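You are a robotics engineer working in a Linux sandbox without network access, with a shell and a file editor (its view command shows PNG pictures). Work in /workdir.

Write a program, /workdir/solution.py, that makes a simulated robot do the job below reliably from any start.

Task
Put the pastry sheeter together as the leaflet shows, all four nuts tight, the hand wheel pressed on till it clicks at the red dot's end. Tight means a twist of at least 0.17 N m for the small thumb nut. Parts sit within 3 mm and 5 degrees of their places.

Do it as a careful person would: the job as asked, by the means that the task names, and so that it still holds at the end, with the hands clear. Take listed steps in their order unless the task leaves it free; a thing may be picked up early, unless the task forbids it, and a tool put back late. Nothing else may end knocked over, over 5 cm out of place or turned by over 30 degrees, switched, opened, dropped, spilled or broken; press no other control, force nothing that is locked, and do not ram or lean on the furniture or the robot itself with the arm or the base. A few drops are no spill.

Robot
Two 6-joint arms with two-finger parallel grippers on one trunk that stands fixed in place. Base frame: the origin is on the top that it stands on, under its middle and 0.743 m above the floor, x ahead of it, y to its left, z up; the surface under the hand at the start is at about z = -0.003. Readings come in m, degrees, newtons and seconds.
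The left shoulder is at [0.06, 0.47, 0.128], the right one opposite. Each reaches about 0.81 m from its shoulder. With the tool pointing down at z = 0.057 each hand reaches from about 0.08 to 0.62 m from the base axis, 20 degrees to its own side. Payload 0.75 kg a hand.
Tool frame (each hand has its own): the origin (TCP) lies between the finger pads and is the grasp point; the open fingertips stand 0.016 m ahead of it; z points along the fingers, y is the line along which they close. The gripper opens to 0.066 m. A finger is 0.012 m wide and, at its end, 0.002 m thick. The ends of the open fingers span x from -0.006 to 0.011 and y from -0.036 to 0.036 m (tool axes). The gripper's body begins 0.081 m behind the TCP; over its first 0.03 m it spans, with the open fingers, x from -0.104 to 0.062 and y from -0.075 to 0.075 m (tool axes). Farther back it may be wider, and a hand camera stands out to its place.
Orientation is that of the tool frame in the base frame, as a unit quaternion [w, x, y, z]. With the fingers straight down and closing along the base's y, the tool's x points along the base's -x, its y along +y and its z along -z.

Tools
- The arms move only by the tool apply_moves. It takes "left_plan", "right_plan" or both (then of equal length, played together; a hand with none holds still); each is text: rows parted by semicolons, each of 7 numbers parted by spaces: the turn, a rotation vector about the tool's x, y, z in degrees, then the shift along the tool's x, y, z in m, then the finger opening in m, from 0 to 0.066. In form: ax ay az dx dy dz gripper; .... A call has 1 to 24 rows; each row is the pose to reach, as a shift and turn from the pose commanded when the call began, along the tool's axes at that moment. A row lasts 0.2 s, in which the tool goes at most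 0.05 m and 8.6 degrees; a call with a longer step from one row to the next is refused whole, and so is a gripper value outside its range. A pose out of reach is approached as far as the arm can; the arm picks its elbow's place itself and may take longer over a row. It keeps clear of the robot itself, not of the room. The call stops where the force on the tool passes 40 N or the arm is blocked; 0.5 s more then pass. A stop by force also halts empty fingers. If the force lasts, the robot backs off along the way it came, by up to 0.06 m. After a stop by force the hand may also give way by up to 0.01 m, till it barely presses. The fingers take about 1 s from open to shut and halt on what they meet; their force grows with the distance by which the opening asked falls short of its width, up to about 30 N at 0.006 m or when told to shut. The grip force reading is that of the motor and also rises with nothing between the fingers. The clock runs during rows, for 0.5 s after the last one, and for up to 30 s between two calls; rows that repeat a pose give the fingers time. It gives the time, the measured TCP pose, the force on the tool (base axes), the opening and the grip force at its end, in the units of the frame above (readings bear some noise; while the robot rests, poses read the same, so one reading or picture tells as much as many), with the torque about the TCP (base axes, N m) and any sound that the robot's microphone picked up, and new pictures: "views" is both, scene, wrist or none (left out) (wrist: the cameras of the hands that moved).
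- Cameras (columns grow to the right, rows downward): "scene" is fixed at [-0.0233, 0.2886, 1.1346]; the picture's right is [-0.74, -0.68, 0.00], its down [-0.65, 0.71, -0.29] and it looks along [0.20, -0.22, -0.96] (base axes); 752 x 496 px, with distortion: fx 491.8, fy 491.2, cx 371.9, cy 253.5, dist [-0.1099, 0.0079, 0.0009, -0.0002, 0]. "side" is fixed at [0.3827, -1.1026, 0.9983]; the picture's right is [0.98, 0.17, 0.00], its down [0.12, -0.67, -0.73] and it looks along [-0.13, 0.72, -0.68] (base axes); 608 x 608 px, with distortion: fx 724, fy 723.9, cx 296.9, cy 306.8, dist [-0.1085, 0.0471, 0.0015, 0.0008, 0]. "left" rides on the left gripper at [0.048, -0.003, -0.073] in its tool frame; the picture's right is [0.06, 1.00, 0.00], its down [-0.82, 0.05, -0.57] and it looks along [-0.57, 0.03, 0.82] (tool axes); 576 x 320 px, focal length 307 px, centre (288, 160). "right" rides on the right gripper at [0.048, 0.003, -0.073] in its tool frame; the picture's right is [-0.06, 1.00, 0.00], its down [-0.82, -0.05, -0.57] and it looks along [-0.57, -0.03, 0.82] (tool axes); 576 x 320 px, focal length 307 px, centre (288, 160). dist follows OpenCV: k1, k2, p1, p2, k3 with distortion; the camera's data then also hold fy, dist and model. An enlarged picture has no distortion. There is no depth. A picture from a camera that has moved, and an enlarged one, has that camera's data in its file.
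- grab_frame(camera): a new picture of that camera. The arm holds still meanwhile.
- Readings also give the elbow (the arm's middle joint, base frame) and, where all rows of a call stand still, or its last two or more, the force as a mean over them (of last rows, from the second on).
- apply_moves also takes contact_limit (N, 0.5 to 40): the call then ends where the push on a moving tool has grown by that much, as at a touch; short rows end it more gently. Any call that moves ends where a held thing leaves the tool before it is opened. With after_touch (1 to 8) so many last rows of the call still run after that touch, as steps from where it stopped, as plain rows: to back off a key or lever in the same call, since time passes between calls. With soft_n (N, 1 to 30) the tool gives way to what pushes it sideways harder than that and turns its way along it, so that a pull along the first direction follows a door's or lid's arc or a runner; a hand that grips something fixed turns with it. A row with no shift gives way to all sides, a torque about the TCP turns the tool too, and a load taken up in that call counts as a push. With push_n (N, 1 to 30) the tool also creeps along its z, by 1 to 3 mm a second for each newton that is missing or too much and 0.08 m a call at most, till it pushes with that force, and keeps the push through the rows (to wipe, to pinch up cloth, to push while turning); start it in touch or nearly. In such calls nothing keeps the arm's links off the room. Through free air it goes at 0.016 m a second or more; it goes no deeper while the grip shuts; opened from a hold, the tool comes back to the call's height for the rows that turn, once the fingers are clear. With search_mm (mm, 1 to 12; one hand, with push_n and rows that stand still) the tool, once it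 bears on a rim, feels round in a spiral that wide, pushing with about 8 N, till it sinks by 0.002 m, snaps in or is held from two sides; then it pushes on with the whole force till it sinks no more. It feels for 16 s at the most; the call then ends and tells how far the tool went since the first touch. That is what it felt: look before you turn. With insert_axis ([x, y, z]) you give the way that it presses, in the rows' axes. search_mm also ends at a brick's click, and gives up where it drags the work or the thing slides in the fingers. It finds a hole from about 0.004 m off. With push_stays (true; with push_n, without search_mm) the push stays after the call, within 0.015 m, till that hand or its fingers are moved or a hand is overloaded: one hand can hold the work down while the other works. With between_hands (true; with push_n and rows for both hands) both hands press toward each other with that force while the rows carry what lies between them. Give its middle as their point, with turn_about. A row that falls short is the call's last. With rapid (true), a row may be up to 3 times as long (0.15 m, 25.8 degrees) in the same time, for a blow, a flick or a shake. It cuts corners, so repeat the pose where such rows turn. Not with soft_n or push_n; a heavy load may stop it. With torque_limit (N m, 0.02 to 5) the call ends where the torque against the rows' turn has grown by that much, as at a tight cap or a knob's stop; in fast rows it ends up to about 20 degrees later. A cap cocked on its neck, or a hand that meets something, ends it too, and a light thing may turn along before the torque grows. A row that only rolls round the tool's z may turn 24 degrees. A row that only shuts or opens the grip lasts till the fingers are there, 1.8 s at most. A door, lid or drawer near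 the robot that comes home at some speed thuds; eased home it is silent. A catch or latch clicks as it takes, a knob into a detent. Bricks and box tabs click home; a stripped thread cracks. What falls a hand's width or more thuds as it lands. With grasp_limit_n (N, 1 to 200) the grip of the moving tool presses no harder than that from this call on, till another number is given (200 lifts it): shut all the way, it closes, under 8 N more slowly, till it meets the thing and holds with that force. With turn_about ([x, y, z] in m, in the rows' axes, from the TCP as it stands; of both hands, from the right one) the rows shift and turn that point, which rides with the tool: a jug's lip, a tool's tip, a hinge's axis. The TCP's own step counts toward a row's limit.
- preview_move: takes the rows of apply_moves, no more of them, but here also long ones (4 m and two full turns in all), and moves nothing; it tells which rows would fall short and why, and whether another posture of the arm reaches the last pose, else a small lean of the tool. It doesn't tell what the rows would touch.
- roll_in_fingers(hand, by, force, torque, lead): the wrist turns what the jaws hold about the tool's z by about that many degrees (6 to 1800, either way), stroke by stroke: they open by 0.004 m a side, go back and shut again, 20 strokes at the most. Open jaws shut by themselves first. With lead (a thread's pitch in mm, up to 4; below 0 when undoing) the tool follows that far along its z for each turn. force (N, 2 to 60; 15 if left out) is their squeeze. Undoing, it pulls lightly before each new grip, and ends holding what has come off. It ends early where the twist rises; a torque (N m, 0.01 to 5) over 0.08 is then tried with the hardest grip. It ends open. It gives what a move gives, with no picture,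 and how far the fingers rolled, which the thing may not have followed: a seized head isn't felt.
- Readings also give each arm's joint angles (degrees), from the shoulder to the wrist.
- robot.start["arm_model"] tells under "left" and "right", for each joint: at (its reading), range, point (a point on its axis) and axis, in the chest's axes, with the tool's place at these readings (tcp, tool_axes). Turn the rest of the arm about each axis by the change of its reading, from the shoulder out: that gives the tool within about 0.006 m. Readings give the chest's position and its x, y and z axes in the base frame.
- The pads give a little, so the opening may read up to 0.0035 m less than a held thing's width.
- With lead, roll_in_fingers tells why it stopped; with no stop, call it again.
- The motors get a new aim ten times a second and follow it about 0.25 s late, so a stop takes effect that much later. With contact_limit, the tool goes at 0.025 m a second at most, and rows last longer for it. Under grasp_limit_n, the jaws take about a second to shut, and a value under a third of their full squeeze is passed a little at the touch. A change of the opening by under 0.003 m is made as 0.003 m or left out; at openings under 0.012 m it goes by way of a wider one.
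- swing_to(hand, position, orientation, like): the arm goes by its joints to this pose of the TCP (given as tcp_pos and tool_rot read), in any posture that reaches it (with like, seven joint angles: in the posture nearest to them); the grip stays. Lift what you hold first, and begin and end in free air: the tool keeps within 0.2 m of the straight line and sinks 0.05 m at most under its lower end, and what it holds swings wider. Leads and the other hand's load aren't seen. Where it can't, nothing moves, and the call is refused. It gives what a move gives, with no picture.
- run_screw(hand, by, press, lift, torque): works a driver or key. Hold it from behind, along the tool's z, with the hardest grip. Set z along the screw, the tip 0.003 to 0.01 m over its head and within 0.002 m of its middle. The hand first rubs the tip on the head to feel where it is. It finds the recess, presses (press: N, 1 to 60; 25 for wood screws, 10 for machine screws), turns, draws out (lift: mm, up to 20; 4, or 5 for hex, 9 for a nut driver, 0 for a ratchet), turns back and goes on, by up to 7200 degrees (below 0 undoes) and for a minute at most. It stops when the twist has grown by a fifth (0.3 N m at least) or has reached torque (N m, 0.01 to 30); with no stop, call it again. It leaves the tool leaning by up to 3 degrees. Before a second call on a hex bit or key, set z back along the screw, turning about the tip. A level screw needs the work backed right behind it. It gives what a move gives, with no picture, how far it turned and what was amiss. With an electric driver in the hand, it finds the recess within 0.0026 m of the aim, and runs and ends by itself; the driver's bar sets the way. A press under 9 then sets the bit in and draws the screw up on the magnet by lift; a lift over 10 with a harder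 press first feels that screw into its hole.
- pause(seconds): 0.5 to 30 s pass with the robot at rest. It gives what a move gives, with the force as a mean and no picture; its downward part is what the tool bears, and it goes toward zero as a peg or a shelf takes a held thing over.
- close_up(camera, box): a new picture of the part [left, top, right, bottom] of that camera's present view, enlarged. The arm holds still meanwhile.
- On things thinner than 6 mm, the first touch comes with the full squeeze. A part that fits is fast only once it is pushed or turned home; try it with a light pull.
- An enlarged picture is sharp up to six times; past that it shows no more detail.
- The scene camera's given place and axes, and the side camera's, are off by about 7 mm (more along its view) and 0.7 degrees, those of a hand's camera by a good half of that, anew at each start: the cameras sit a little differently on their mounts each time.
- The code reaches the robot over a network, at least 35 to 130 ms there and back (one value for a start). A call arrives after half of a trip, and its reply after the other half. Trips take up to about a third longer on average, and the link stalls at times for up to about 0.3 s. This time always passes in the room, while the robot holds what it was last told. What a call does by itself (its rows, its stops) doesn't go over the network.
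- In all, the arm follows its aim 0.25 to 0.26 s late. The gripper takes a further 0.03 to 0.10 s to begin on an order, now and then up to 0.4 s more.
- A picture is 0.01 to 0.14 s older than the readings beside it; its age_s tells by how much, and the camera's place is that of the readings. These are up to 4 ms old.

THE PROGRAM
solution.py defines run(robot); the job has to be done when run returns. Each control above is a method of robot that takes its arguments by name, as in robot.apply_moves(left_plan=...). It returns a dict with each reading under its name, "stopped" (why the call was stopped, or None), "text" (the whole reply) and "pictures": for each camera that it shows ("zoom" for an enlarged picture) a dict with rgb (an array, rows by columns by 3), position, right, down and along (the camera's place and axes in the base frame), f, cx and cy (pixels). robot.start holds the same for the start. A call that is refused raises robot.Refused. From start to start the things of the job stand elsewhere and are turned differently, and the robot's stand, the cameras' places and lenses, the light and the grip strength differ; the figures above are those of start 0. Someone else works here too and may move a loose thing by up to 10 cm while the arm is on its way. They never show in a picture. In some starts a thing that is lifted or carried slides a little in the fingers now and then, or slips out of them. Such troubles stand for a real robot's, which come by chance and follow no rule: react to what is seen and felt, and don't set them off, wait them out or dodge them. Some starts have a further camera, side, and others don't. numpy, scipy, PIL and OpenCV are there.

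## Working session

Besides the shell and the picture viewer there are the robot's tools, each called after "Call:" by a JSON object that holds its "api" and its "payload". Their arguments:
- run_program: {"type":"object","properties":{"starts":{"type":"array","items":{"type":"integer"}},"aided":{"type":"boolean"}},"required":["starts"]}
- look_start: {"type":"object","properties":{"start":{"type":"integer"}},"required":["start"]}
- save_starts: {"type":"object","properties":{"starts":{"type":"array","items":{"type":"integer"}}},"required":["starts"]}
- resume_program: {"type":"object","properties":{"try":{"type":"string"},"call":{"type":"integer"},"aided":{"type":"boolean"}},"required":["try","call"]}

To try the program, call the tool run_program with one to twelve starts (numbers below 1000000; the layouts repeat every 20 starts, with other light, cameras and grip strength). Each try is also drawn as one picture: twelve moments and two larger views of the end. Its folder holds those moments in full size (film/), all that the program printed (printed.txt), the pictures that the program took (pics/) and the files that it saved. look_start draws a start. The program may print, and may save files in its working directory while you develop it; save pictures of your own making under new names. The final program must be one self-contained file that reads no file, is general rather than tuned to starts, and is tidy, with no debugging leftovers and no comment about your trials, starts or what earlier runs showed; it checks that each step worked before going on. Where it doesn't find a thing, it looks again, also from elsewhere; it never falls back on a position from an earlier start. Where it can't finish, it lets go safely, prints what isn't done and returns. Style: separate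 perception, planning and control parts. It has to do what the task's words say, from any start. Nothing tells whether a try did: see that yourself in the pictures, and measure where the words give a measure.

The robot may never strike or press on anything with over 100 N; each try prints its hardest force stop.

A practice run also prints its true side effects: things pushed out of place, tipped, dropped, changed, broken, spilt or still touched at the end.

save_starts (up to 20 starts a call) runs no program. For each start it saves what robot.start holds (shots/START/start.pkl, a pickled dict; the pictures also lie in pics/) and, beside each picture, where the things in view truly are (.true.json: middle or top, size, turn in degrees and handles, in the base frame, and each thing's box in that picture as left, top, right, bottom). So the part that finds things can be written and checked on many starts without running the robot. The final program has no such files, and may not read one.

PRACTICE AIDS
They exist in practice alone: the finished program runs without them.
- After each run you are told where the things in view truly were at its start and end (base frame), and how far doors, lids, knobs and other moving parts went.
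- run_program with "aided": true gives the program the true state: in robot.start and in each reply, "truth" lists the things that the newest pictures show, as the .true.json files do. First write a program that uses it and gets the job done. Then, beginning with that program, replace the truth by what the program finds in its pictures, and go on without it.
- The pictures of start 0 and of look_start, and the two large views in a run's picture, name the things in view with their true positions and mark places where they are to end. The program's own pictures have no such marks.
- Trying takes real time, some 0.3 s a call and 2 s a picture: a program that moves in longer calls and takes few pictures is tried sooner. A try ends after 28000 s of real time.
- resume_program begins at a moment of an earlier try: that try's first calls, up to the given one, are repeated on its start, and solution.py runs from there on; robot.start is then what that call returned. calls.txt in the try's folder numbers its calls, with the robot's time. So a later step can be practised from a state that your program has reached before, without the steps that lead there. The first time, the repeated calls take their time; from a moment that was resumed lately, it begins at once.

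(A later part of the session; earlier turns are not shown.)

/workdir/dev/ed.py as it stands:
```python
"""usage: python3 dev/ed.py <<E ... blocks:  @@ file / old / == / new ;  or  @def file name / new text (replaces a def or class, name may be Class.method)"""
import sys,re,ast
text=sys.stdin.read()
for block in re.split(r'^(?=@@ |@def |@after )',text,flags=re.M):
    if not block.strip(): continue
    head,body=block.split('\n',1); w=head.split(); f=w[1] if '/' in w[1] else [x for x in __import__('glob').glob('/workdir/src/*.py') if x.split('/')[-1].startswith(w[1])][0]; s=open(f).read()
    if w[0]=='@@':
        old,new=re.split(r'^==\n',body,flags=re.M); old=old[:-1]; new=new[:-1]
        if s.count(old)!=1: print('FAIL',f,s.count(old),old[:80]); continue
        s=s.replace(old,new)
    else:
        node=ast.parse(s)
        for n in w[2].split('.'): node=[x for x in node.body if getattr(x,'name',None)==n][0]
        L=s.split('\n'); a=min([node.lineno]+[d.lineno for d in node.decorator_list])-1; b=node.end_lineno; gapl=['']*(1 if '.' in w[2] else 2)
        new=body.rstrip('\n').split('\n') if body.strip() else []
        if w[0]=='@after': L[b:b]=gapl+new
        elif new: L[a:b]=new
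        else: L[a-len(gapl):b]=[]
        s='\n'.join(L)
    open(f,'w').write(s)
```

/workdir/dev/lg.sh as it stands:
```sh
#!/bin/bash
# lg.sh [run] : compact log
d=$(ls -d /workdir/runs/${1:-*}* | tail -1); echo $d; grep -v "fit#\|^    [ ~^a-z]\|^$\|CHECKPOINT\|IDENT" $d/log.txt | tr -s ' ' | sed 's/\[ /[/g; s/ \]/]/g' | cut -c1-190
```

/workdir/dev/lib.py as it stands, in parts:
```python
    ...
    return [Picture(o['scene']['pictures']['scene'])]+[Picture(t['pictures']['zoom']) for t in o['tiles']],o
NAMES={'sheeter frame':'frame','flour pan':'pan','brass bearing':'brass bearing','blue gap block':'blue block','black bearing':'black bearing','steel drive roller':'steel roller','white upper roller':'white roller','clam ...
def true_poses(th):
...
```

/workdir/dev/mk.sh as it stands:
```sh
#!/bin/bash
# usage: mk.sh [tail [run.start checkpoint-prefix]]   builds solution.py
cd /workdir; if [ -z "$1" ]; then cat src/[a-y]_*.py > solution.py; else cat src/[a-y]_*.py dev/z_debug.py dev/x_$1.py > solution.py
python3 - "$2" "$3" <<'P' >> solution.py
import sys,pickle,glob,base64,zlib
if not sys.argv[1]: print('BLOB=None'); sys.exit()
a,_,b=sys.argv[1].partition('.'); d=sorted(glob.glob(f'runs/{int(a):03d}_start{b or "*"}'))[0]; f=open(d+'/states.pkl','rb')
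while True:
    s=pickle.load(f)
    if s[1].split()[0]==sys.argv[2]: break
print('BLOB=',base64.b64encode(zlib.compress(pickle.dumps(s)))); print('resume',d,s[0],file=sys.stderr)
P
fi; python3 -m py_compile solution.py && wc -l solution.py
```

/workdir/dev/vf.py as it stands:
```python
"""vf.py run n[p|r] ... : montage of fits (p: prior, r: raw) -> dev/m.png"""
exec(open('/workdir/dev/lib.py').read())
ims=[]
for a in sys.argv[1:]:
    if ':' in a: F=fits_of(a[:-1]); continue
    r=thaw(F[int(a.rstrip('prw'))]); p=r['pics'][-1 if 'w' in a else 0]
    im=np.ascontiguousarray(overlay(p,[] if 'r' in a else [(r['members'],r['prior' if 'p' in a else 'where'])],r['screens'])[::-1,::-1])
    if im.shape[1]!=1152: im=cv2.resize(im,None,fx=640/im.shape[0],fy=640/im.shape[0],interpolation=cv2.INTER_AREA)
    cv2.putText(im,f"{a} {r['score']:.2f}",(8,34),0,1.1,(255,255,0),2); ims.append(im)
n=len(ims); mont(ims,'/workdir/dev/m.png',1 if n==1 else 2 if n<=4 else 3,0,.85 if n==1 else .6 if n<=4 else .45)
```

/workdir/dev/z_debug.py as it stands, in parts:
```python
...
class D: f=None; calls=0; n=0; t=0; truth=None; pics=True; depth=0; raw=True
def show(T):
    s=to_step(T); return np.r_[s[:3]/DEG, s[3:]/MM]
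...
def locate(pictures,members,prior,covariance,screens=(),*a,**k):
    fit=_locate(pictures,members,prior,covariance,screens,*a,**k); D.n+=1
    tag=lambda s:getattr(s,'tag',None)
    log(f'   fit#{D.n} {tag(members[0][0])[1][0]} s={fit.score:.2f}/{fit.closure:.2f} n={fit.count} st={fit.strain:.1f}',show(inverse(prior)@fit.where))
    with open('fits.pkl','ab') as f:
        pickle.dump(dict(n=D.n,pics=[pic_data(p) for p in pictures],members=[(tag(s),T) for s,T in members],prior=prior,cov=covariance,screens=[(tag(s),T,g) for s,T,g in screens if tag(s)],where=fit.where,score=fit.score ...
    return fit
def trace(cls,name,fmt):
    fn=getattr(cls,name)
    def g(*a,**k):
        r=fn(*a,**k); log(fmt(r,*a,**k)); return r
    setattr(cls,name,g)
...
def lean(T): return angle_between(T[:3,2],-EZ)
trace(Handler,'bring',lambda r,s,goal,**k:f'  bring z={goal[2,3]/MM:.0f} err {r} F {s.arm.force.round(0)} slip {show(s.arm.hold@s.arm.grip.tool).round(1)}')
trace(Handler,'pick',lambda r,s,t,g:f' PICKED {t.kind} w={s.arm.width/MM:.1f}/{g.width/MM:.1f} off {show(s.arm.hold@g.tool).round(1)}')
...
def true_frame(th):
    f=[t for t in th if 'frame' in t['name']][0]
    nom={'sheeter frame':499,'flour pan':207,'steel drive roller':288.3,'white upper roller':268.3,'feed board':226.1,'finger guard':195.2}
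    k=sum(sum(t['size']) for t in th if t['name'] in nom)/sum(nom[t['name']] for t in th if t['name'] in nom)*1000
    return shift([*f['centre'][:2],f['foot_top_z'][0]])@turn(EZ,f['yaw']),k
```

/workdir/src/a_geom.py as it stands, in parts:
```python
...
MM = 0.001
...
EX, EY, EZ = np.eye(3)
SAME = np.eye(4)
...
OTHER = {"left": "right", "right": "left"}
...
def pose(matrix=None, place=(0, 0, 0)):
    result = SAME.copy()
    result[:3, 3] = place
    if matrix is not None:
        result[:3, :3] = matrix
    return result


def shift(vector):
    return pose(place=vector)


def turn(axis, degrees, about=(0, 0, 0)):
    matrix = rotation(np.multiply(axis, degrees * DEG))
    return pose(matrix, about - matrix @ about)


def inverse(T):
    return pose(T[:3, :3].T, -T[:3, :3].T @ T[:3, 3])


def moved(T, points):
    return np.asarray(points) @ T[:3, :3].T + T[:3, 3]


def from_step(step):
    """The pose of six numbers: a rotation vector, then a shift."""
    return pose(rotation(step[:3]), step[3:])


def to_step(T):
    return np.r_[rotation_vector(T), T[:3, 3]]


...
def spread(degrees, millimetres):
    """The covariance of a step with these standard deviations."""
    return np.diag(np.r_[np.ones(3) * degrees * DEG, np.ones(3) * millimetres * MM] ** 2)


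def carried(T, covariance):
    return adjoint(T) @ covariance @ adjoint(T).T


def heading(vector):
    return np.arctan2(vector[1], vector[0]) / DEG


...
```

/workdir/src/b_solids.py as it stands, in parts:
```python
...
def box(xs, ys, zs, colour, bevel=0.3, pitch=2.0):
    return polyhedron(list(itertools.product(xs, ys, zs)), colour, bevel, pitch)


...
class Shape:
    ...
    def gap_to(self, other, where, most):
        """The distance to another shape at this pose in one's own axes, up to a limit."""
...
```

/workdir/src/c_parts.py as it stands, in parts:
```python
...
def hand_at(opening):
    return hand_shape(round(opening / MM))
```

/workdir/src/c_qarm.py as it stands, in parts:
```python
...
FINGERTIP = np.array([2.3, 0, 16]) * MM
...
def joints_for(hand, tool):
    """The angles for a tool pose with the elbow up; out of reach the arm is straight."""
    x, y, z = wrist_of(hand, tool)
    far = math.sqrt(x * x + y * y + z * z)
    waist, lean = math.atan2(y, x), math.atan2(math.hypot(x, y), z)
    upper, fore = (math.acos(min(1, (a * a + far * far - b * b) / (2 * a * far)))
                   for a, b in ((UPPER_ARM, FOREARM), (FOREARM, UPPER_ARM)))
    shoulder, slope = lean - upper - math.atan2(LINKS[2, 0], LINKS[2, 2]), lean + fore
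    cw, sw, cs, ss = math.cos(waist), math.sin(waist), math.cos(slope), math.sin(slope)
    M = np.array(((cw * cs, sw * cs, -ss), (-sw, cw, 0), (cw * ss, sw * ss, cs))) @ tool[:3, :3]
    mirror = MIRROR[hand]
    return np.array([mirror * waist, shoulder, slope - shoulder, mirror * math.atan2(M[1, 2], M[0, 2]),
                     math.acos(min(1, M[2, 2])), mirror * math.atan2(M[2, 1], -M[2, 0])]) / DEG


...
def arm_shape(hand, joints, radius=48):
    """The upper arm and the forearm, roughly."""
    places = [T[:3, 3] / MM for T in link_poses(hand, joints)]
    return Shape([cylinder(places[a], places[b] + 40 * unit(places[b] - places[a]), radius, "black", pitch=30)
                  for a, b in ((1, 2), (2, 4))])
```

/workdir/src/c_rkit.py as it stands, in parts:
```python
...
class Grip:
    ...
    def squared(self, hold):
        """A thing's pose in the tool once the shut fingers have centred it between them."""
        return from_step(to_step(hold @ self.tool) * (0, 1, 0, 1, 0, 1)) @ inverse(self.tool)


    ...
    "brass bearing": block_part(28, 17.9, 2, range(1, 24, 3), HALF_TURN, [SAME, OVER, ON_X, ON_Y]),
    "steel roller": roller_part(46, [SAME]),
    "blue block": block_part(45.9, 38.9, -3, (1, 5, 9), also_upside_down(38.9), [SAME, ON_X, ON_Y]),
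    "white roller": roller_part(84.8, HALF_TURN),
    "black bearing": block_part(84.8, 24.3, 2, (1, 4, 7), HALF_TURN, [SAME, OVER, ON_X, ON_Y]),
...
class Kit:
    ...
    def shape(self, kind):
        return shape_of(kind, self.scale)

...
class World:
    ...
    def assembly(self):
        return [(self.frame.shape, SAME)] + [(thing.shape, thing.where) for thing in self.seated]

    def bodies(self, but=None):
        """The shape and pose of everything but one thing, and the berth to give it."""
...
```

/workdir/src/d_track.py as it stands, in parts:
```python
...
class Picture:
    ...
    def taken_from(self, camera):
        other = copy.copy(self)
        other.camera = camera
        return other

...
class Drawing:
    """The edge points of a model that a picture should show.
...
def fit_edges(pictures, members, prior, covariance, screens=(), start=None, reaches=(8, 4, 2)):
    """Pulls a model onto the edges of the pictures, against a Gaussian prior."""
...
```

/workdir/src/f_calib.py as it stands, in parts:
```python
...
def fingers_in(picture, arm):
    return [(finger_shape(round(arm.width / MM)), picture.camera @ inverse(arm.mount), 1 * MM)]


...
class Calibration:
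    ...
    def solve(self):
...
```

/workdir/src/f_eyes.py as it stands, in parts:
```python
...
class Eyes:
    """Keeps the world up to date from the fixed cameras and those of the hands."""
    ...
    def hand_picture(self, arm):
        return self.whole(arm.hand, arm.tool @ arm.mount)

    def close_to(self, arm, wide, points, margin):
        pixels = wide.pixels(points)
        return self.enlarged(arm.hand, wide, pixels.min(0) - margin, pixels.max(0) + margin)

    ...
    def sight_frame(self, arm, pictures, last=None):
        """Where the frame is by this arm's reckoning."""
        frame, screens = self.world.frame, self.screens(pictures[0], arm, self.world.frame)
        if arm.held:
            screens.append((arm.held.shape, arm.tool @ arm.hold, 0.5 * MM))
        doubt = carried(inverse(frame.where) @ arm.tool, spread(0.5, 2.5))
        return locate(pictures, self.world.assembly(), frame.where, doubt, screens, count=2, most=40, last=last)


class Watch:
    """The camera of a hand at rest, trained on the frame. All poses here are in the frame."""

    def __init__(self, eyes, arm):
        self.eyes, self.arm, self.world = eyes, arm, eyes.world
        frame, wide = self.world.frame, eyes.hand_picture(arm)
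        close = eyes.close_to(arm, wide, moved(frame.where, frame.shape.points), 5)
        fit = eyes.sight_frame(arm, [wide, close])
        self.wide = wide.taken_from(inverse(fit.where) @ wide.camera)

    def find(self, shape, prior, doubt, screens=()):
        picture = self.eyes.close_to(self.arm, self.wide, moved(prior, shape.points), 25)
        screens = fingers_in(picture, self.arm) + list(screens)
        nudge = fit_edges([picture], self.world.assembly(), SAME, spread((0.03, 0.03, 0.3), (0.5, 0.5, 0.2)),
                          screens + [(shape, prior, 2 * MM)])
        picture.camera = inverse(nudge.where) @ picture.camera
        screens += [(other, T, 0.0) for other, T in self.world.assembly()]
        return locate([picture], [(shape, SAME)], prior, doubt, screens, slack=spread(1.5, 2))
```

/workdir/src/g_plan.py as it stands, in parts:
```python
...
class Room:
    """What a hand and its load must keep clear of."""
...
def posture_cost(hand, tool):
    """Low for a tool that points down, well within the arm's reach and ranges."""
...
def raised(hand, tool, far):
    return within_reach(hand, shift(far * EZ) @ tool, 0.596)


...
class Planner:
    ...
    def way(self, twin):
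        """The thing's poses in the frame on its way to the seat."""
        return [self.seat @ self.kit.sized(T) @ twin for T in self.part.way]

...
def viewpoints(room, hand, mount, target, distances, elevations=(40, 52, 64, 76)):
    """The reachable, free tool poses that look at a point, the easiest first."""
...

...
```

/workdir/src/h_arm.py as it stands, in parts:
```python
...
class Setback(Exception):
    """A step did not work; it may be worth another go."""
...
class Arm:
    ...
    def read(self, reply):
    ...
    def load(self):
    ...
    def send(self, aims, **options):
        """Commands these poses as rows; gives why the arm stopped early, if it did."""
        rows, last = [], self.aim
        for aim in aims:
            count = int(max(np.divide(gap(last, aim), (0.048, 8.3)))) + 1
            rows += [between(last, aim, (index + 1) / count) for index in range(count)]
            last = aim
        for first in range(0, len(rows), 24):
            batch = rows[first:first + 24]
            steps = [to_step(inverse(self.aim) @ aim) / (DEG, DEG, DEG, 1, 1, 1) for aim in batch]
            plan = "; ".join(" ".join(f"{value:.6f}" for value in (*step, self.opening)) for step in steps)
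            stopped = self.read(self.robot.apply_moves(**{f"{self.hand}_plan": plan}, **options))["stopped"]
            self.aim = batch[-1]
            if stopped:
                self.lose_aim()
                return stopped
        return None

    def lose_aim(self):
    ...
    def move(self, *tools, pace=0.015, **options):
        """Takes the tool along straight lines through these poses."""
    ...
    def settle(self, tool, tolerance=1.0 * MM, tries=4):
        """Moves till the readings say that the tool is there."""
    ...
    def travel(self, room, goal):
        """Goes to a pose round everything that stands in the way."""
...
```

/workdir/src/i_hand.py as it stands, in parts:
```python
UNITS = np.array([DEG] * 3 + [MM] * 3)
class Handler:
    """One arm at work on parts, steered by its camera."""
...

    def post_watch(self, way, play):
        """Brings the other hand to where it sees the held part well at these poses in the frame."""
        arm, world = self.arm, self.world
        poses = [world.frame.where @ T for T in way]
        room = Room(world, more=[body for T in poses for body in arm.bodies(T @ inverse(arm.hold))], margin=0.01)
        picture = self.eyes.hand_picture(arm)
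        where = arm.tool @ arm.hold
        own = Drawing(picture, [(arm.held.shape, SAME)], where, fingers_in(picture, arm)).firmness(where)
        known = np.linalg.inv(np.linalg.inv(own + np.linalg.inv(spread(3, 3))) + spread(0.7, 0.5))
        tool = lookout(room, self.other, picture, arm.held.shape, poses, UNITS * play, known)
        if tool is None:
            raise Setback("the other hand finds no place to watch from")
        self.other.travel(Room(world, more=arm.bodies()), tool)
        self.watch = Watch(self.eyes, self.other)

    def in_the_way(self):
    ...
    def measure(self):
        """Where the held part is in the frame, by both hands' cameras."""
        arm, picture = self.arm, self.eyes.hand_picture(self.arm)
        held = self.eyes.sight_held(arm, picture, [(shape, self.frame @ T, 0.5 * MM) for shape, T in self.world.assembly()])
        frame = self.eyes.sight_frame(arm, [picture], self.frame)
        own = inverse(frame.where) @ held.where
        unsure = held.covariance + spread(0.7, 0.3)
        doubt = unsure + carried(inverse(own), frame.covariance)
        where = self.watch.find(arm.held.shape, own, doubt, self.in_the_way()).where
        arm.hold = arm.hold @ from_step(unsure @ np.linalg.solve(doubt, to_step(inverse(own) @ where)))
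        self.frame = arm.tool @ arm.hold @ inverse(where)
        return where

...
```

```bash
cd /workdir && python3 - <<'E'
import json
th=json.load(open('shots/0/pics/000_scene.true.json'))['things']
for t in th[:3]: print(t)
E
python3 dev/ed.py <<'E'
@@ f_calib
        world.level = world.frame.where[2, 3]
==
        world.level = world.frame.where[2, 3] - FEET * world.kit.scale
@@ c_parts
SIDES = (-1, 1)
==
SIDES = (-1, 1)
FEET = 2 * MM
@def c_parts pan_solids
def pan_solids():
    solids = [box((-74, 74), (-23, 23), (0, 2), "steel", 0.9, 3)]
    for s in SIDES:
        solids += [box((-74, 74), (s * 21, s * 23), (2, 13), "steel", 0.8, 3),
                   box((s * 72, s * 74), (-21, 21), (2, 13), "steel", 0.8, 3)]
    for solid in solids:
        in_round_corner = (np.abs(solid.edges[:, :2]) > (70, 19)).all(1)
        solid.edges = solid.edges[~in_round_corner]
    return solids, []
@@ d_track
def visible_edges(
==
def depth_doubt(picture, where, share=0.015):
    """A thing that is a little larger and as much farther off looks the same."""
    sight = share * np.r_[0, 0, 0, moved(inverse(where), picture.camera[:3, 3])]
    return np.outer(sight, sight)


def visible_edges(
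@@ e_find
            sight = np.r_[0, 0, 0, moved(inverse(where), self.view.camera[:3, 3])] * 0.015
            doubt = carried(pose(where[:3, :3].T), spread((1, 1, 5), 4)) + np.outer(sight, sight)
==
            doubt = carried(pose(where[:3, :3].T), spread((1, 1, 5), 4)) + depth_doubt(self.view, where)
@@ f_eyes
    @staticmethod
    def sight_held(
==
    def sight_held(
@def f_eyes Eyes.sight_held
    @staticmethod
    def sight_held(arm, picture, last, screens=()):
        """How the thing sits in the fingers, where it may have slid or swivelled; None if
        it looks as it did when it was last seen."""
        members, screens = [(arm.held.shape, SAME)], fingers_in(picture, arm) + list(screens)
        pads = inverse(arm.hold) @ shift(0.5 * FINGERTIP)
        doubt = carried(pads, spread((1.5, 3, 1.5), (2, 0.8, 2)))
        slack = carried(pads, spread((0, 5, 0), (2, 0, 3)))
        start = arm.tool @ (arm.hold if last is None else last)
        fit = locate([picture], members, arm.tool @ arm.grip.squared(arm.hold), doubt, screens, slack=slack, last=start)
        still = fit_edges([picture], members, start, spread(0.01, 0.01), screens, reaches=(2,))
        return fit if last is None or fit.score > still.score + 0.1 else None
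@def f_eyes Eyes.sight_frame
    def sight_frame(self, arm, pictures, prior, millimetres):
        """Where the frame is by this arm's reckoning."""
        screens = self.screens(pictures[0], arm, self.world.frame)
        if arm.held:
            screens.append((arm.held.shape, arm.tool @ arm.hold, 0.5 * MM))
        doubt = carried(inverse(prior) @ arm.tool, spread(0.22 * millimetres, millimetres))
        return locate(pictures, self.world.assembly(), prior, doubt, screens, count=2, most=40)
@def f_eyes Watch
class Watch:
    """The camera of a hand at rest, trained on the frame. All poses here are in the frame."""

    def __init__(self, eyes, arm):
        self.eyes, self.arm, self.world = eyes, arm, eyes.world
        frame, wide = self.world.frame, eyes.hand_picture(arm)
        close = eyes.close_to(arm, wide, moved(frame.where, frame.shape.points), 5)
        fit = eyes.sight_frame(arm, [wide, close], frame.where, 2.5)
        self.wide = wide.taken_from(inverse(fit.where) @ wide.camera)

    def look(self, points, screens):
        """An enlarged picture of these points, its pose trued up by the frame in it."""
        picture = self.eyes.close_to(self.arm, self.wide, points, 25)
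        nudge = fit_edges([picture], self.world.assembly(), SAME, spread((0.03, 0.03, 0.3), (0.5, 0.5, 0.2)),
                          screens + fingers_in(picture, self.arm))
        return picture.taken_from(inverse(nudge.where) @ picture.camera)

    def find(self, shape, prior, doubt, screens):
        """Fits a part near a prior pose. Gives the pull of the picture on the pose and its
        firmness, both per unit of the prior's covariance, and the fit's score."""
        picture = self.look(moved(prior, shape.points), screens + [(shape, prior, 2 * MM)])
        screens = screens + fingers_in(picture, self.arm) + [(other, T, 0.0) for other, T in self.world.assembly()]
        doubt = doubt + self.own_doubt(picture, prior)
        fit = locate([picture], [(shape, SAME)], prior, doubt, screens, slack=spread(1.5, 2))
        stiffness = np.linalg.inv(doubt)
        return (stiffness @ to_step(inverse(prior) @ fit.where),
                stiffness @ (doubt - fit.covariance) @ stiffness, fit.score)

    @staticmethod
    def own_doubt(picture, where):
        return depth_doubt(picture, where, 0.01) + spread(0.25, 0.15)
@@ f_eyes
        return fingers_in(picture, arm) + [(shape, where, 0.0) for shape, where, _ in self.world.bodies(but)]
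==
        other = self.arms[OTHER[arm.hand]]
        screens = [(shape, other.tool @ T, 3 * MM) for shape, T in filter(None, [(hand_at(other.width), SAME), other.load])]
        return screens + fingers_in(picture, arm) + [(shape, where, 0.0) for shape, where, _ in self.world.bodies(but)]
@def g_plan lookout
def lookout(room, arm, picture, shape, scenes, play, known):
    """The tool pose from which an arm's camera best measures a part.

    A scene is a pose of the part and the other arm's bodies then. Known is the
    covariance of the part's pose without this camera."""
    target = np.mean([moved(T, shape.middle) for T, _ in scenes], 0)

    def vagueness(view, where, bodies):
        screens = [(other, T, 0.0) for other, T, _ in room.bodies + bodies]
        drawing = Drawing(view, [(shape, SAME)], where, screens + fingers_in(view, arm))
        seen = np.linalg.inv(drawing.firmness(where) + np.linalg.inv(spread(30, 30))) + Watch.own_doubt(view, where)
        left = known - known @ np.linalg.solve(known + seen, known)
        return np.linalg.norm(np.sqrt(np.diag(left)) / play) + 15 / (len(drawing.points) + 1)

    def cost(tool):
        view = picture.taken_from(tool @ arm.mount)
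        return 0.02 * posture_cost(arm.hand, tool) + np.mean([vagueness(view, *scene) for scene in scenes])

    crowd = [body for _, bodies in scenes for body in bodies]
    options = [T for T in viewpoints(room.with_more(crowd), arm.hand, arm.mount, target,
                                     (0.19, 0.25, 0.32, 0.42), (15, 28, 42, 58))]
    ranked = sorted(options[::len(options) // 90 + 1], key=cost)
    return next((T for T in ranked if links_are_clear(arm.hand, T, crowd)), None)
@@ g_plan
    def clearance(self, tool
==
    def with_more(self, bodies):
        room = copy.copy(self)
        room.bodies = self.bodies + bodies
        return room

    def clearance(self, tool
@@ g_plan
def elbow_is_in(
==
def links_are_clear(hand, tool, bodies):
    links = arm_shape(hand, joints_for(hand, tool))
    return all(links.gap_to(shape, where, 2 * berth) > berth for shape, where, berth in bodies)


def elbow_is_in(
@@ h_arm
            stopped = self.read(self.robot.apply_moves(**{f"{self.hand}_plan": plan}, **options))["stopped"]
            self.aim = batch[-1]
            if stopped:
                self.lose_aim()
                return stopped
        return None
==
            reply = self.read(self.robot.apply_moves(**{f"{self.hand}_plan": plan}, **options))
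            stopped = reply["stopped"] or ("out of reach" if "out of reach" in reply["text"] else None)
            self.aim = batch[-1]
            if stopped:
                self.lose_aim()
            self.check_load()
            if stopped:
                return stopped
        return None

    def check_load(self):
        if self.held and self.width < max(self.grip.width - 6 * MM, 0.3 * MM):
            kind, self.held = self.held.kind, None
            raise Setback(f"the {kind} has slipped out of the fingers")
@def i_hand Handler.__init__
    def __init__(self, arm, other, eyes):
        self.arm, self.hand, self.other, self.eyes, self.world = arm, arm.hand, other, eyes, eyes.world
        self.frame = self.world.frame.where     # by this arm's reckoning
        self.seen_hold = None                   # the load's pose in the tool by this hand's camera alone
        self.hold_doubt = self.watch = None
@@ i_hand
        arm.move(raised(self.hand, arm.tool, 0.03), pace=0.008)
        self.eyes.sight_held(arm, self.eyes.hand_picture(arm))
==
        arm.move(raised(self.hand, arm.tool, 0.03), pace=0.008)
        self.seen_hold = None
        self.check_hold()

    def check_hold(self):
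        """Follows the load if it has moved in the fingers; gives the picture."""
        arm, picture = self.arm, self.eyes.hand_picture(self.arm)
        screens = [(shape, self.frame @ T, 0.5 * MM) for shape, T in self.world.assembly()]
        fit = self.eyes.sight_held(arm, picture, self.seen_hold, screens)
        if fit:
            seen = inverse(arm.tool) @ fit.where
            arm.hold = seen if self.seen_hold is None else seen @ inverse(self.seen_hold) @ arm.hold
            self.seen_hold = seen
            self.hold_doubt = fit.covariance + depth_doubt(picture, fit.where) + spread(0.7, 0.3)
        return picture
@@ i_hand
        self.eyes.sight_held(arm, self.eyes.hand_picture(arm))
        arm.settle(
==
        self.check_hold()
        arm.settle(
@def i_hand Handler.post_watch
    def post_watch(self, way, play):
        """Brings the other hand to where it sees the held part well at these poses in the frame."""
        arm, world = self.arm, self.world
        picture = self.check_hold()
        scenes = [(self.frame @ T, arm.bodies(self.frame @ T @ inverse(arm.hold), 0.03)) for T in way]
        tool = lookout(Room(world, margin=0.01), self.other, picture, arm.held.shape, scenes, UNITS * play,
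                       self.hold_doubt + spread(0.2, 0.5))
        if tool is None:
            raise Setback("the other hand finds no place to watch from")
        self.other.travel(Room(world, more=arm.bodies()), tool)
        self.watch = Watch(self.eyes, self.other)
@def i_hand Handler.measure
    def measure(self, millimetres=1.2):
        """Where the held part is in the frame, by both hands' cameras."""
        arm = self.arm
        frame = self.eyes.sight_frame(arm, [self.check_hold()], self.frame, millimetres)
        own = inverse(frame.where) @ arm.tool @ arm.hold
        doubt = self.hold_doubt + carried(inverse(own), 2 * frame.covariance) + spread(0.1, 0.15)
        pull, firmness, _ = self.watch.find(arm.held.shape, own, doubt, self.in_the_way())
        where = own @ from_step(doubt @ pull)
        arm.hold = arm.hold @ from_step(self.hold_doubt @ pull)
        self.hold_doubt = self.hold_doubt - self.hold_doubt @ firmness @ self.hold_doubt + spread(0.15, 0.08)
        self.frame = arm.tool @ arm.hold @ inverse(where)
        return where
@@ i_hand
        self.post_watch([way[0], way[-1]], part.play)
        arm.travel(Room(self.world, more=self.other.bodies()), self.world.frame.where @ way[0] @ inverse(arm.hold))
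        self.measure()
==
        arm.travel(Room(self.world, more=self.other.bodies()), self.frame @ way[0] @ inverse(arm.hold))
        self.post_watch(way + [end], part.play)
        self.measure(2.5)
@@ i_hand
        thing.where = self.watch.find(thing.shape, carry.seat, spread(1.5, (1, 1.5, 2)), self.in_the_way()).where
==
        doubt = spread(1.5, (1, 1.5, 2))
        thing.where = carry.seat @ from_step(doubt @ self.watch.find(thing.shape, carry.seat, doubt, self.in_the_way())[0])
@@ dev/z_debug.py
trace(Handler,'bring',lambda r,s,goal,**k:f'  bring z={goal[2,3]/MM:.0f} err {r} F {s.arm.force.round(0)} slip {show(s.arm.hold@s.arm.grip.tool).round(1)}')
==
TN={'pan':'flour pan','blue block':'blue gap block','steel roller':'steel drive roller','white roller':'white upper roller','bar':'clamp bar','board':'feed board','guard':'finger guard','nut':'small thumb nut','wheel':'hand wheel'}
def vs_truth(world,thing,where):
    """truth minus belief: x y z (mm, frame axes) and yaw"""
    th=D.truth or []; f=[t for t in th if 'frame' in t['name']]; c=[t for t in th if t['name']==TN.get(thing.kind,thing.kind)]
    if not f or not c: return ''
    f=f[0]; W=shift([*f['centre'][:2],f['foot_top_z'][0]+FEET*world.kit.scale])@turn(EZ,f['yaw'])
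    m=moved(W@where,thing.shape.middle); t=min(c,key=lambda t:np.linalg.norm(t['centre']-m))
    return 'T'+str(np.r_[W[:3,:3].T@(t['centre']-m)/MM,(t['yaw']-heading((W@where)[:3,0])+45)%90-45].round(1))
trace(Handler,'bring',lambda r,s,goal,**k:f'  z={goal[2,3]/MM:.0f} err {r.round(1)} F {s.arm.force.round(0).astype(int)} slip {show(s.arm.hold@s.arm.grip.tool)[[1,3,5]].round(1)} {vs_truth(s.world,s.arm.held,goal@from_step(r*UNITS))}')
trace(Handler,'post_watch',lambda r,s,*a:f' WATCH from {(s.watch.wide.camera[:3,3]/MM).round(0)}')
@@ dev/z_debug.py
{show(inverse(c.seat)@c.thing.where).round(1)}')
==
{show(inverse(c.seat)@c.thing.where).round(1)} {vs_truth(s.world,c.thing,c.seat)}')
E
dev/mk.sh go
```

```text
{'name': 'sheeter frame', 'centre': [0.304, 0.019, 0.057], 'size': [0.197, 0.15, 0.121], 'yaw': 77.0, 'tilt': 0, 'foot_top_z': [-0.003, 0.118], 'box': [315, 182, 401, 275]}
{'name': 'flour pan', 'centre': [0.368, 0.251, 0.003], 'size': [0.139, 0.043, 0.012], 'yaw': 101.0, 'tilt': 0, 'foot_top_z': [-0.003, 0.009], 'box': [241, 252, 285, 308]}
{'name': 'brass bearing', 'centre': [0.403, -0.157, 0.005], 'size': [0.018, 0.032, 0.017], 'yaw': -148.0, 'tilt': 0, 'foot_top_z': [-0.003, 0.014], 'box': [365, 150, 374, 165]}
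2364 solution.py
```

Call:
{"api": "run_program", "payload": {"starts": [20,23], "aided": true}}

```text
start 20: the program ran to its end; ended at 971 s after 863 calls; force stops 0; side effects: sh guard is still touched; picture: runs/018_start20/film.png
truly, at the start (base frame, m): sheeter frame middle [0.304, 0.019, 0.057], turned 77.0 degrees; flour pan middle [0.368, 0.251, 0.003], turned 101.0 degrees; brass bearing middle [0.403, -0.157, 0.005], turned -148.0 degrees; brass bearing middle [0.226, -0.429, 0.005], turned -28.0 degrees; blue gap block middle [0.141, -0.154, 0.015], turned 168.0 degrees; blue gap block middle [0.263, -0.53, 0.015], turned 116.0 degrees; black bearing middle [0.543, -0.331, 0.008], turned 10.0 degrees; black bearing middle [0.407, -0.314, 0.008], turned 71.0 degrees; steel drive roller middle [0.111, 0.271, 0.019], turned -34.0 degrees; white upper roller middle [0.171, 0.242, 0.019], turned 146.0 degrees; clamp bar middle [0.307, -0.167, 0.002], turned -83.0 degrees; feed board middle [0.48, 0.247, 0.02], turned 91.0 degrees; clamp bar middle [0.461, -0.159, 0.002], turned -179.0 degrees; feed board middle [0.362, 0.475, 0.02], turned -165.0 degrees; finger guard middle [0.141, -0.023, 0.019], turned -101.0 degrees; small thumb nut middle [0.335, -0.232, 0.004], turned -125.0 degrees
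truly, at the end (base frame, m): sheeter frame middle [0.304, 0.019, 0.057], turned 77.0 degrees; flour pan middle [0.304, 0.019, 0.016], turned 77.0 degrees; brass bearing middle [0.286, -0.058, 0.033], turned 77.0 degrees; brass bearing middle [0.322, 0.097, 0.033], turned 77.0 degrees; blue gap block middle [0.286, -0.058, 0.06], turned -103.0 degrees; blue gap block middle [0.322, 0.097, 0.06], turned -102.0 degrees; black bearing middle [0.322, 0.097, 0.089], turned 77.0 degrees; black bearing middle [0.286, -0.058, 0.089], turned 77.0 degrees; steel drive roller middle [0.307, 0.029, 0.041], turned 167.0 degrees; white upper roller middle [0.304, 0.02, 0.078], turned -13.0 degrees; clamp bar middle [0.307, -0.167, 0.002], turned -83.0 degrees; feed board middle [0.26, 0.03, 0.033], turned 77.0 degrees; clamp bar middle [0.461, -0.159, 0.002], turned -179.0 degrees; feed board middle [0.349, 0.01, 0.033], turned 77.0 degrees; finger guard middle [0.332, 0.012, 0.084], turned -103.0 degrees; small thumb nut middle [0.335, -0.232, 0.004], turned -125.0 degrees

start 23: the program ran to its end; ended at 578 s after 536 calls; force stops 0; side effects: sh gap1 is still touched; picture: runs/018_start23/film.png
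truly, at the start (base frame, m): sheeter frame middle [0.384, 0.044, 0.063], turned 167.0 degrees; flour pan middle [0.469, 0.452, 0.0], turned 83.0 degrees; brass bearing middle [0.32, -0.214, 0.003], turned 20.0 degrees; brass bearing middle [0.316, -0.275, 0.003], turned -168.0 degrees; blue gap block middle [0.501, -0.42, 0.014], turned -37.0 degrees; blue gap block middle [0.273, -0.465, 0.014], turned 132.0 degrees; black bearing middle [0.592, -0.341, 0.006], turned 112.0 degrees; black bearing middle [0.118, -0.096, 0.006], turned -169.0 degrees; steel drive roller middle [0.222, 0.355, 0.019], turned 160.0 degrees; white upper roller middle [0.295, 0.339, 0.019], turned 160.0 degrees; clamp bar middle [0.361, -0.144, -0.001], turned 104.0 degrees; feed board middle [0.472, 0.244, 0.02], turned -128.0 degrees; clamp bar middle [0.46, -0.22, -0.001], turned -49.0 degrees; feed board middle [0.6, 0.452, 0.02], turned -140.0 degrees; finger guard middle [0.198, 0.088, 0.019], turned -109.0 degrees; small thumb nut middle [0.37, -0.232, 0.002], turned 96.0 degrees
truly, at the end (base frame, m): sheeter frame middle [0.384, 0.044, 0.063], turned 167.0 degrees; flour pan middle [0.384, 0.043, 0.015], turned -13.0 degrees; brass bearing middle [0.474, 0.023, 0.035], turned 167.0 degrees; brass bearing middle [0.294, 0.064, 0.035], turned -13.0 degrees; blue gap block middle [0.501, -0.42, 0.014], turned -37.0 degrees; blue gap block middle [0.474, 0.024, 0.131], turned -13.0 degrees; black bearing middle [0.592, -0.341, 0.006], turned 112.0 degrees; black bearing middle [0.118, -0.096, 0.006], turned -169.0 degrees; steel drive roller middle [0.394, 0.042, 0.044], turned -103.0 degrees; white upper roller middle [0.294, 0.339, 0.019], turned 159.0 degrees; clamp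 bar middle [0.361, -0.144, -0.001], turned 104.0 degrees; feed board middle [0.472, 0.244, 0.02], turned -128.0 degrees; clamp bar middle [0.46, -0.22, -0.001], turned -49.0 degrees; feed board middle [0.6, 0.452, 0.02], turned -140.0 degrees; finger guard middle [0.198, 0.088, 0.019], turned -109.0 degrees; small thumb nut middle [0.37, -0.232, 0.002], turned 96.0 degrees
```

```bash
cd /workdir && dev/lg.sh 018_start20 | grep -v " z=\| File\|PICKED" ; dev/lg.sh 018_start20 | grep " z=" | tail -9; dev/lg.sh 018_start23 | grep -v " File" | grep -A16 "WATCH" | tail -17
```

```text
/workdir/runs/018_start20
[124 189s] PLAN pan left cost 2.2 lean 0 drop 0 0.3s
[150 218s] WATCH from [-223. 178. 209.]
[171 232s] SEATED pan [0.5 0. -0.6 0.2 -0.6 -0.3] T[0. 0. -0. 0.]
[172 233s] PLAN brass bearing right cost 1.4 lean 0 drop 1 0.5s
[191 257s] > apply_moves stopped in row 9 (right hand): the held thing left the tool; the commanded pose is now the measured one
[191 257s] SETBACK the brass bearing has slipped out of the fingers
[209 269s] PLAN brass bearing right cost 1.4 lean 0 drop 1 0.2s
[229 298s] WATCH from [49. 250. 246.]
[259 318s] SEATED brass bearing [0.6 -0.2 0.1 -0.2 0.2 0.3] T[-0.2 0.2 -0.1 0.]
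[276 334s] PLAN brass bearing right cost 2.4 lean 0 drop 0 spot [0.09 0.08] 1.2s
[279 339s] SETBACK the brass bearing is not where it was
[293 347s] PLAN brass bearing right cost 2.4 lean 0 drop 0 spot [0.09 0.08] 1.3s
[313 371s] PLAN brass bearing left cost 1.4 lean 0 drop 1 0.1s
[332 403s] WATCH from [-73. 240. 245.]
[374 429s] SEATED brass bearing [0.5 0.6 0.2 0.3 -0.1 0.4] T[1.2 0. -0.1 0.]
[375 430s] PLAN steel roller left cost 0.9 lean 8 drop 0 0.1s
[394 460s] WATCH from [-170. -162. 136.]
[409 471s] SEATED steel roller [0. -0.2 -0.6 0.2 -0. -0.7] T[1.1 -0.7 -0.5 0.]
[410 472s] PLAN blue block right cost 0.9 lean 0 drop 1 0.6s
[428 499s] WATCH from [53. 249. 259.]
[455 518s] SEATED blue block [-0.1 0.4 -0.2 -0.1 0.3 0.3] T[-0.2 0.2 0.5 0.]
[456 520s] PLAN blue block right cost 1.9 lean 15 drop 0 spot [0.11 0.08] 2.0s
[476 556s] PLAN blue block left cost 0.9 lean 0 drop 1 0.2s
[497 589s] WATCH from [-73. 240. 258.]
[524 608s] SEATED blue block [1.9 1. -1.2 -0.3 0.6 -0.4] T[1.2 0. 0.5 1.]
[525 609s] PLAN white roller left cost 0.7 lean 0 drop 0 0.2s
[547 647s] WATCH from [-210. -193. 245.]
[565 659s] SEATED white roller [-0. -0. -0.1 -0. 0.1 -0.2] T[1. 0.2 0.4 0.]
[566 660s] PLAN black bearing right cost 1.3 lean 0 drop 4 0.3s
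[589 692s] WATCH from [-46. 218. 235.]
[607 704s] SEATED black bearing [-0.2 0.1 0.1 0. -0.1 -0.4] T[-0.2 0.2 0.2 0.]
[608 706s] PLAN black bearing right cost 2.4 lean 0 drop 0 spot [0.1 0.05] 0.7s
[633 746s] PLAN black bearing left cost 1.3 lean 0 drop 4 0.1s
[656 784s] WATCH from [-51. 207. 180.]
[677 798s] SEATED black bearing [0.4 0.1 0.3 -0.1 -0.2 0.] T[1.2 0. 0.2 0.]
[678 799s] PLAN board left cost 2.2 lean 0 drop 7 0.3s
[697 830s] WATCH from [-232. 128. 117.]
[712 840s] SEATED board [-0.5 -0.3 -0. 0.2 -0.3 0.3] T[0.8 -0.1 -0.2 0.]
[713 842s] PLAN board left cost 3.8 lean 15 drop 7 0.1s
[732 873s] WATCH from [-263. -163. 204.]
[747 883s] SEATED board [-0.3 0.3 -0.2 -0.3 -0. 0.5] T[1.4 -0.4 -0.2 0.]
[748 884s] PLAN guard left cost 1.2 lean 7 drop 1 0.4s
[768 910s] WATCH from [-223. 147. 264.]
[863 970s] SETBACK the guard does not go in
[863 970s] Traceback (most recent call last):
<run_path>.Setback: the guard does not go in
[839 954s] z=98 err [0.1 -0.1 0.1 -0.4 -0.5 0.9] F [2 -3 1] slip [-0.3 -1.2 1.7] T[0.6 0.8 0.9 -0.1]
[842 956s] z=83 err [-0.1 0.2 0. -0.2 -0.9 -1.] F [1 -1 2] slip [-0.4 -1.1 1.7] T[-0.4 -0. 0.8 -0.]
[845 958s] z=66 err [-1.7 -0.1 -0.5 -1. -2.2 2.2] F [-1 1 3] slip [-0. -1.9 1.8] T[0.5 0.8 0.5 0.5]
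[848 960s] z=105 err [1.8 -0. 0.6 1.3 0.4 -1.5] F [-1 2 -2] slip [0.1 -1.1 1.6] T[-0.1 0.6 1.2 0.4]
[851 962s] z=105 err [-0.1 0. -0.1 -0.7 1.5 -1.8] F [4 -5 0] slip [0.1 -0.8 1.8] T[0.5 0.7 1.5 0.1]
[854 964s] z=105 err [0.2 0. 0.1 -0.3 -0.5 0.1] F [-2 3 -2] slip [0.2 -1. 1.8] T[0.5 0.9 1.6 -0.1]
[857 965s] z=98 err [-0.1 -0.2 -0. 0.5 -0.5 1.4] F [3 -5 0] slip [0.2 -1. 1.8] T[-0.2 0.7 1.3 0.]
[860 968s] z=83 err [-0.7 0.4 0.1 0.7 -1.3 0.8] F [1 -1 2] slip [-0.1 -0.9 1.9] T[-0.4 0.4 0.9 -0.1]
[863 970s] z=66 err [-3.4 0.2 -0.5 -0.1 -3.1 2.1] F [0 0 6] slip [-0.2 -1. 1.8] T[-0.5 1.2 0.6 0.5]
[417 497s] WATCH from [-28. -157. 214.]
[422 499s] z=145 err [0.3 -0.2 -0.2 1.5 -0.4 -1.4] F [-4 -5 -1] slip [0.4 0.1 -0.5] T[0.1 0.2 -0.3 0.2]
[425 501s] z=145 err [0.3 -0.4 -0. 1.1 0.8 -1.] F [4 4 0] slip [0.4 0.1 -0.5] T[-0.7 -0.3 0.3 0.]
[428 503s] z=122 err [0.2 -0.1 0.3 0.5 0.3 -0.6] F [0 0 2] slip [0.4 -0.1 -0.5] T[0. -0.7 0.5 0.7]
[431 505s] z=122 err [0.3 -0.3 -0.3 -0.5 0.7 -1.1] F [2 2 0] slip [0.4 -0.1 -0.4] T[-0.1 -0.4 0. 0.3]
[434 507s] z=115 err [-0.1 -0.1 -0.3 -0.6 -0.4 0.] F [3 4 0] slip [0.4 -0.2 -0.4] T[0.1 -0.4 -0.1 0.3]
[437 509s] z=100 err [-0.9 0.1 -0.1 -0.7 -0.4 14.4] F [-4 -8 12] slip [0.4 -0.3 -0.4] T[0.2 -0.7 0.5 0.1]
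[440 511s] z=122 err [0.1 -0.3 -0.1 -1. -1. -3.3] F [-4 -4 -2] slip [0.4 -0.3 -0.4] T[-0.2 -0.9 0.2 0.1]
[443 512s] z=122 err [-0. 0.2 -0.1 -1.4 0.2 0.1] F [4 4 0] slip [0.4 -0.3 -0.4] T[-0.3 -0.2 -0.2 0.1]
[446 514s] z=122 err [0.2 -0.5 -0. 1.2 1.2 -2.8] F [-1 0 -1] slip [0.4 -0.4 -0.4] T[0.2 -0.4 0.7 0.]
[449 516s] z=122 err [-0.2 0. -0.1 -1.2 -0.5 1.] F [1 0 -1] slip [0.4 -0.4 -0.4] T[-0.3 -0.6 -0.1 0.1]
[452 518s] z=122 err [0.3 -0.2 0. 0.1 1.3 -2.7] F [4 3 0] slip [0.4 -0.5 -0.4] T[0.2 -0.8 0.6 -0.]
[455 520s] z=122 err [0.2 -0.1 -0. -0.3 0.9 -2.2] F [-2 -2 -2] slip [0.3 -0.5 -0.4] T[-0.3 -0.6 0.1 0.]
[458 521s] z=122 err [0.2 -0.1 -0. -0.4 0.9 -2.2] F [-1 -1 -2] slip [0.3 -0.5 -0.4] T[-0.3 -0.6 0.2 0.]
[461 523s] z=122 err [-0.4 0.4 0.1 0.3 -0.3 4.6] F [1 2 -1] slip [0.4 -0.6 -0.4] T[0. -0.4 0.3 0.9]
[464 525s] z=115 err [-0.1 0.3 0. -0.2 -0.1 -0.3] F [0 0 1] slip [0.4 -0.6 -0.4] T[-0.4 -0.7 0.2 -0.]
[467 528s] z=100 err [-0.1 0.2 -0. -0.8 0.1 0.3] F [0 -1 2] slip [0.4 -0.7 -0.4] T[0.3 -0.9 0.6 0.]
```

```bash
cd /workdir && grep "fit#" runs/018_start20/log.txt | tail -3; grep "fit#" runs/018_start23/log.txt | tail -3; dev/lg.sh 018_start23 | grep "PLAN\|SEATED\|SETB\|>" | tail -8; dev/lg.sh 018_start23 | grep " z=" | tail -22 | cut -c1-64
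```

```text
[862 970s]    fit#508 guard s=0.89/0.93 n=56 st=0.3 [ 0.03  0.12  0.28 -0.33 -0.05  0.2 ]
[862 970s]    fit#509 frame s=0.52/0.56 n=231 st=0.6 [ 0.11 -0.01  0.01 -0.29  0.05 -0.14]
[863 970s]    fit#510 guard s=0.66/0.66 n=60 st=2.4 [-3.05  0.54 -0.57  0.65 -2.64 -0.64]
[535 577s]    fit#391 blue block s=0.50/0.58 n=230 st=0.7 [ 0.65  0.05 -0.21  0.01 -0.88 -0.01]
[535 577s]    fit#392 frame s=0.49/0.48 n=456 st=0.3 [ 0.02 -0.04  0.01  0.32  0.02 -0.17]
[536 577s]    fit#393 blue block s=0.65/0.69 n=268 st=0.4 [ 0.01  0.01  0.03 -0.07  0.37 -0.35]
[288 350s] SEATED brass bearing [-0.5 0. -0.2 -0.3 -0.1 0.5] T[-0.7 0.2 -0. 0.]
[289 351s] PLAN brass bearing right cost 3.8 lean 15 drop 22 0.1s
[351 413s] SEATED brass bearing [-0. -0.8 -0.5 -0.1 0. -0.4] T[0.5 0.8 -0. 0.]
[352 415s] PLAN steel roller left cost 0.8 lean 8 drop 0 0.1s
[395 462s] SEATED steel roller [-0. -0.1 0.2 0.4 -0.2 -0.4] T[-21. -0.3 -0.8 0.]
[396 463s] PLAN blue block right cost 3.0 lean 37 drop 1 0.2s
[536 577s] SETBACK the blue block does not go in
<run_path>.Setback: the blue block does not go in
[473 532s] z=70 err [0.1 0.3 0.1 -0.1 0.9 -1.1] F [0 -2 1] slip 
[476 534s] z=55 err [-0.1 0.2 -0. 0. 0.6 1.3] F [1 1 2] slip [0.
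[479 536s] z=51 err [-0.1 0.4 -0.1 -0.9 0.1 4.4] F [0 -1 2] slip
[482 539s] z=122 err [-0.2 0.2 0. 0.2 0.6 2.2] F [0 -1 -2] slip 
[485 541s] z=122 err [0.2 -0.1 -0.1 -0.2 -0. -0.9] F [-4 -4 -1] 
[488 543s] z=115 err [-0. -0.1 -0.1 0.2 -0.1 0.7] F [3 2 1] slip
[491 545s] z=100 err [-0.9 0.2 -0. -0.9 -0.1 14.4] F [-10 -12 11
[494 547s] z=122 err [0.2 -0.1 -0.2 -0. -2.6 -1.1] F [-5 -5 -2] 
[497 549s] z=122 err [0.3 0.1 -0. 0.4 -1.1 -1.] F [5 4 -1] slip 
[500 551s] z=115 err [-0.2 -0.1 0.2 0.2 -1.2 1.4] F [4 4 0] slip
[503 553s] z=100 err [-1.4 -0. -0. -0.9 -0.8 15.4] F [-4 -6 11] 
[506 555s] z=122 err [0.3 -0. -0. -0.2 -1.6 -1.7] F [-2 -2 0] sl
[509 557s] z=122 err [-0.1 0.1 0.2 0.2 -0.2 0.3] F [5 5 0] slip 
[512 559s] z=115 err [-0.4 0. 0.2 0.5 -0.5 1.8] F [0 1 2] slip [
[515 562s] z=100 err [-0.3 -0.3 0.1 -0.3 1.5 1.5] F [1 0 0] slip
[518 564s] z=85 err [-0.4 -0.2 -0.1 0.1 1.5 1.2] F [1 1 2] slip 
[521 567s] z=70 err [-0.5 0.3 0. -0.2 1.3 4.1] F [3 2 2] slip [0
[524 569s] z=122 err [-0.2 -0.1 0.1 1.5 2.4 1.5] F [0 1 -2] slip
[527 571s] z=122 err [0.2 0. 0.2 1.3 1.2 -3.4] F [-5 -4 -1] slip
[530 573s] z=122 err [0.1 0.1 0.2 0.4 0.6 -0.1] F [-4 -4 -1] sli
[533 575s] z=115 err [-0. -0.1 -0.3 -0.6 -0.1 -0.1] F [-1 -1 5] 
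[536 577s] z=100 err [-1.1 0.1 -0.1 -1. 0.2 14.2] F [-4 -7 13] s
```

```bash
cd /workdir && python3 dev/vf.py 18.20: 510r 509 18.23: 393r 392; grep -B6 -A1 "IDENT white" runs/018_start23/log.txt | cut -c1-150
```

```text
[58 130s]    fit#31 frame s=0.48/0.48 n=736 st=0.9 [ 0.05 -0.11  0.05 -0.45  1.46 -0.79]
[58 130s]    fit#32 frame s=0.46/0.50 n=679 st=0.8 [-0.25 -0.12  0.01 -0.31 -1.21  1.07]
[68 130s]    fit#33 frame s=0.44/0.43 n=1083 st=1.6 [ 0.02 -0.15 -0.27  6.22  2.14  7.41]
[71 141s]    fit#34 white roller s=0.54/0.57 n=615 st=3.3 [-1.91 -0.61 -0.64  1.51  3.44 -2.4 ]
[71 141s]    fit#35 white roller s=0.69/0.70 n=213 st=1.0 [-0.   -0.15  0.25 -0.16 -1.75  0.12]
[71 141s]    fit#36 steel roller s=0.71/0.74 n=215 st=0.5 [ 0.   -0.13  0.27 -0.12  0.17  0.21]
[71 141s]  IDENT white roller 0.55 [299.58 335.27]
[74 147s]    fit#37 board s=0.67/0.76 n=223 st=0.8 [-0.45 -0.03  0.08  0.12 -1.85  0.77]
```

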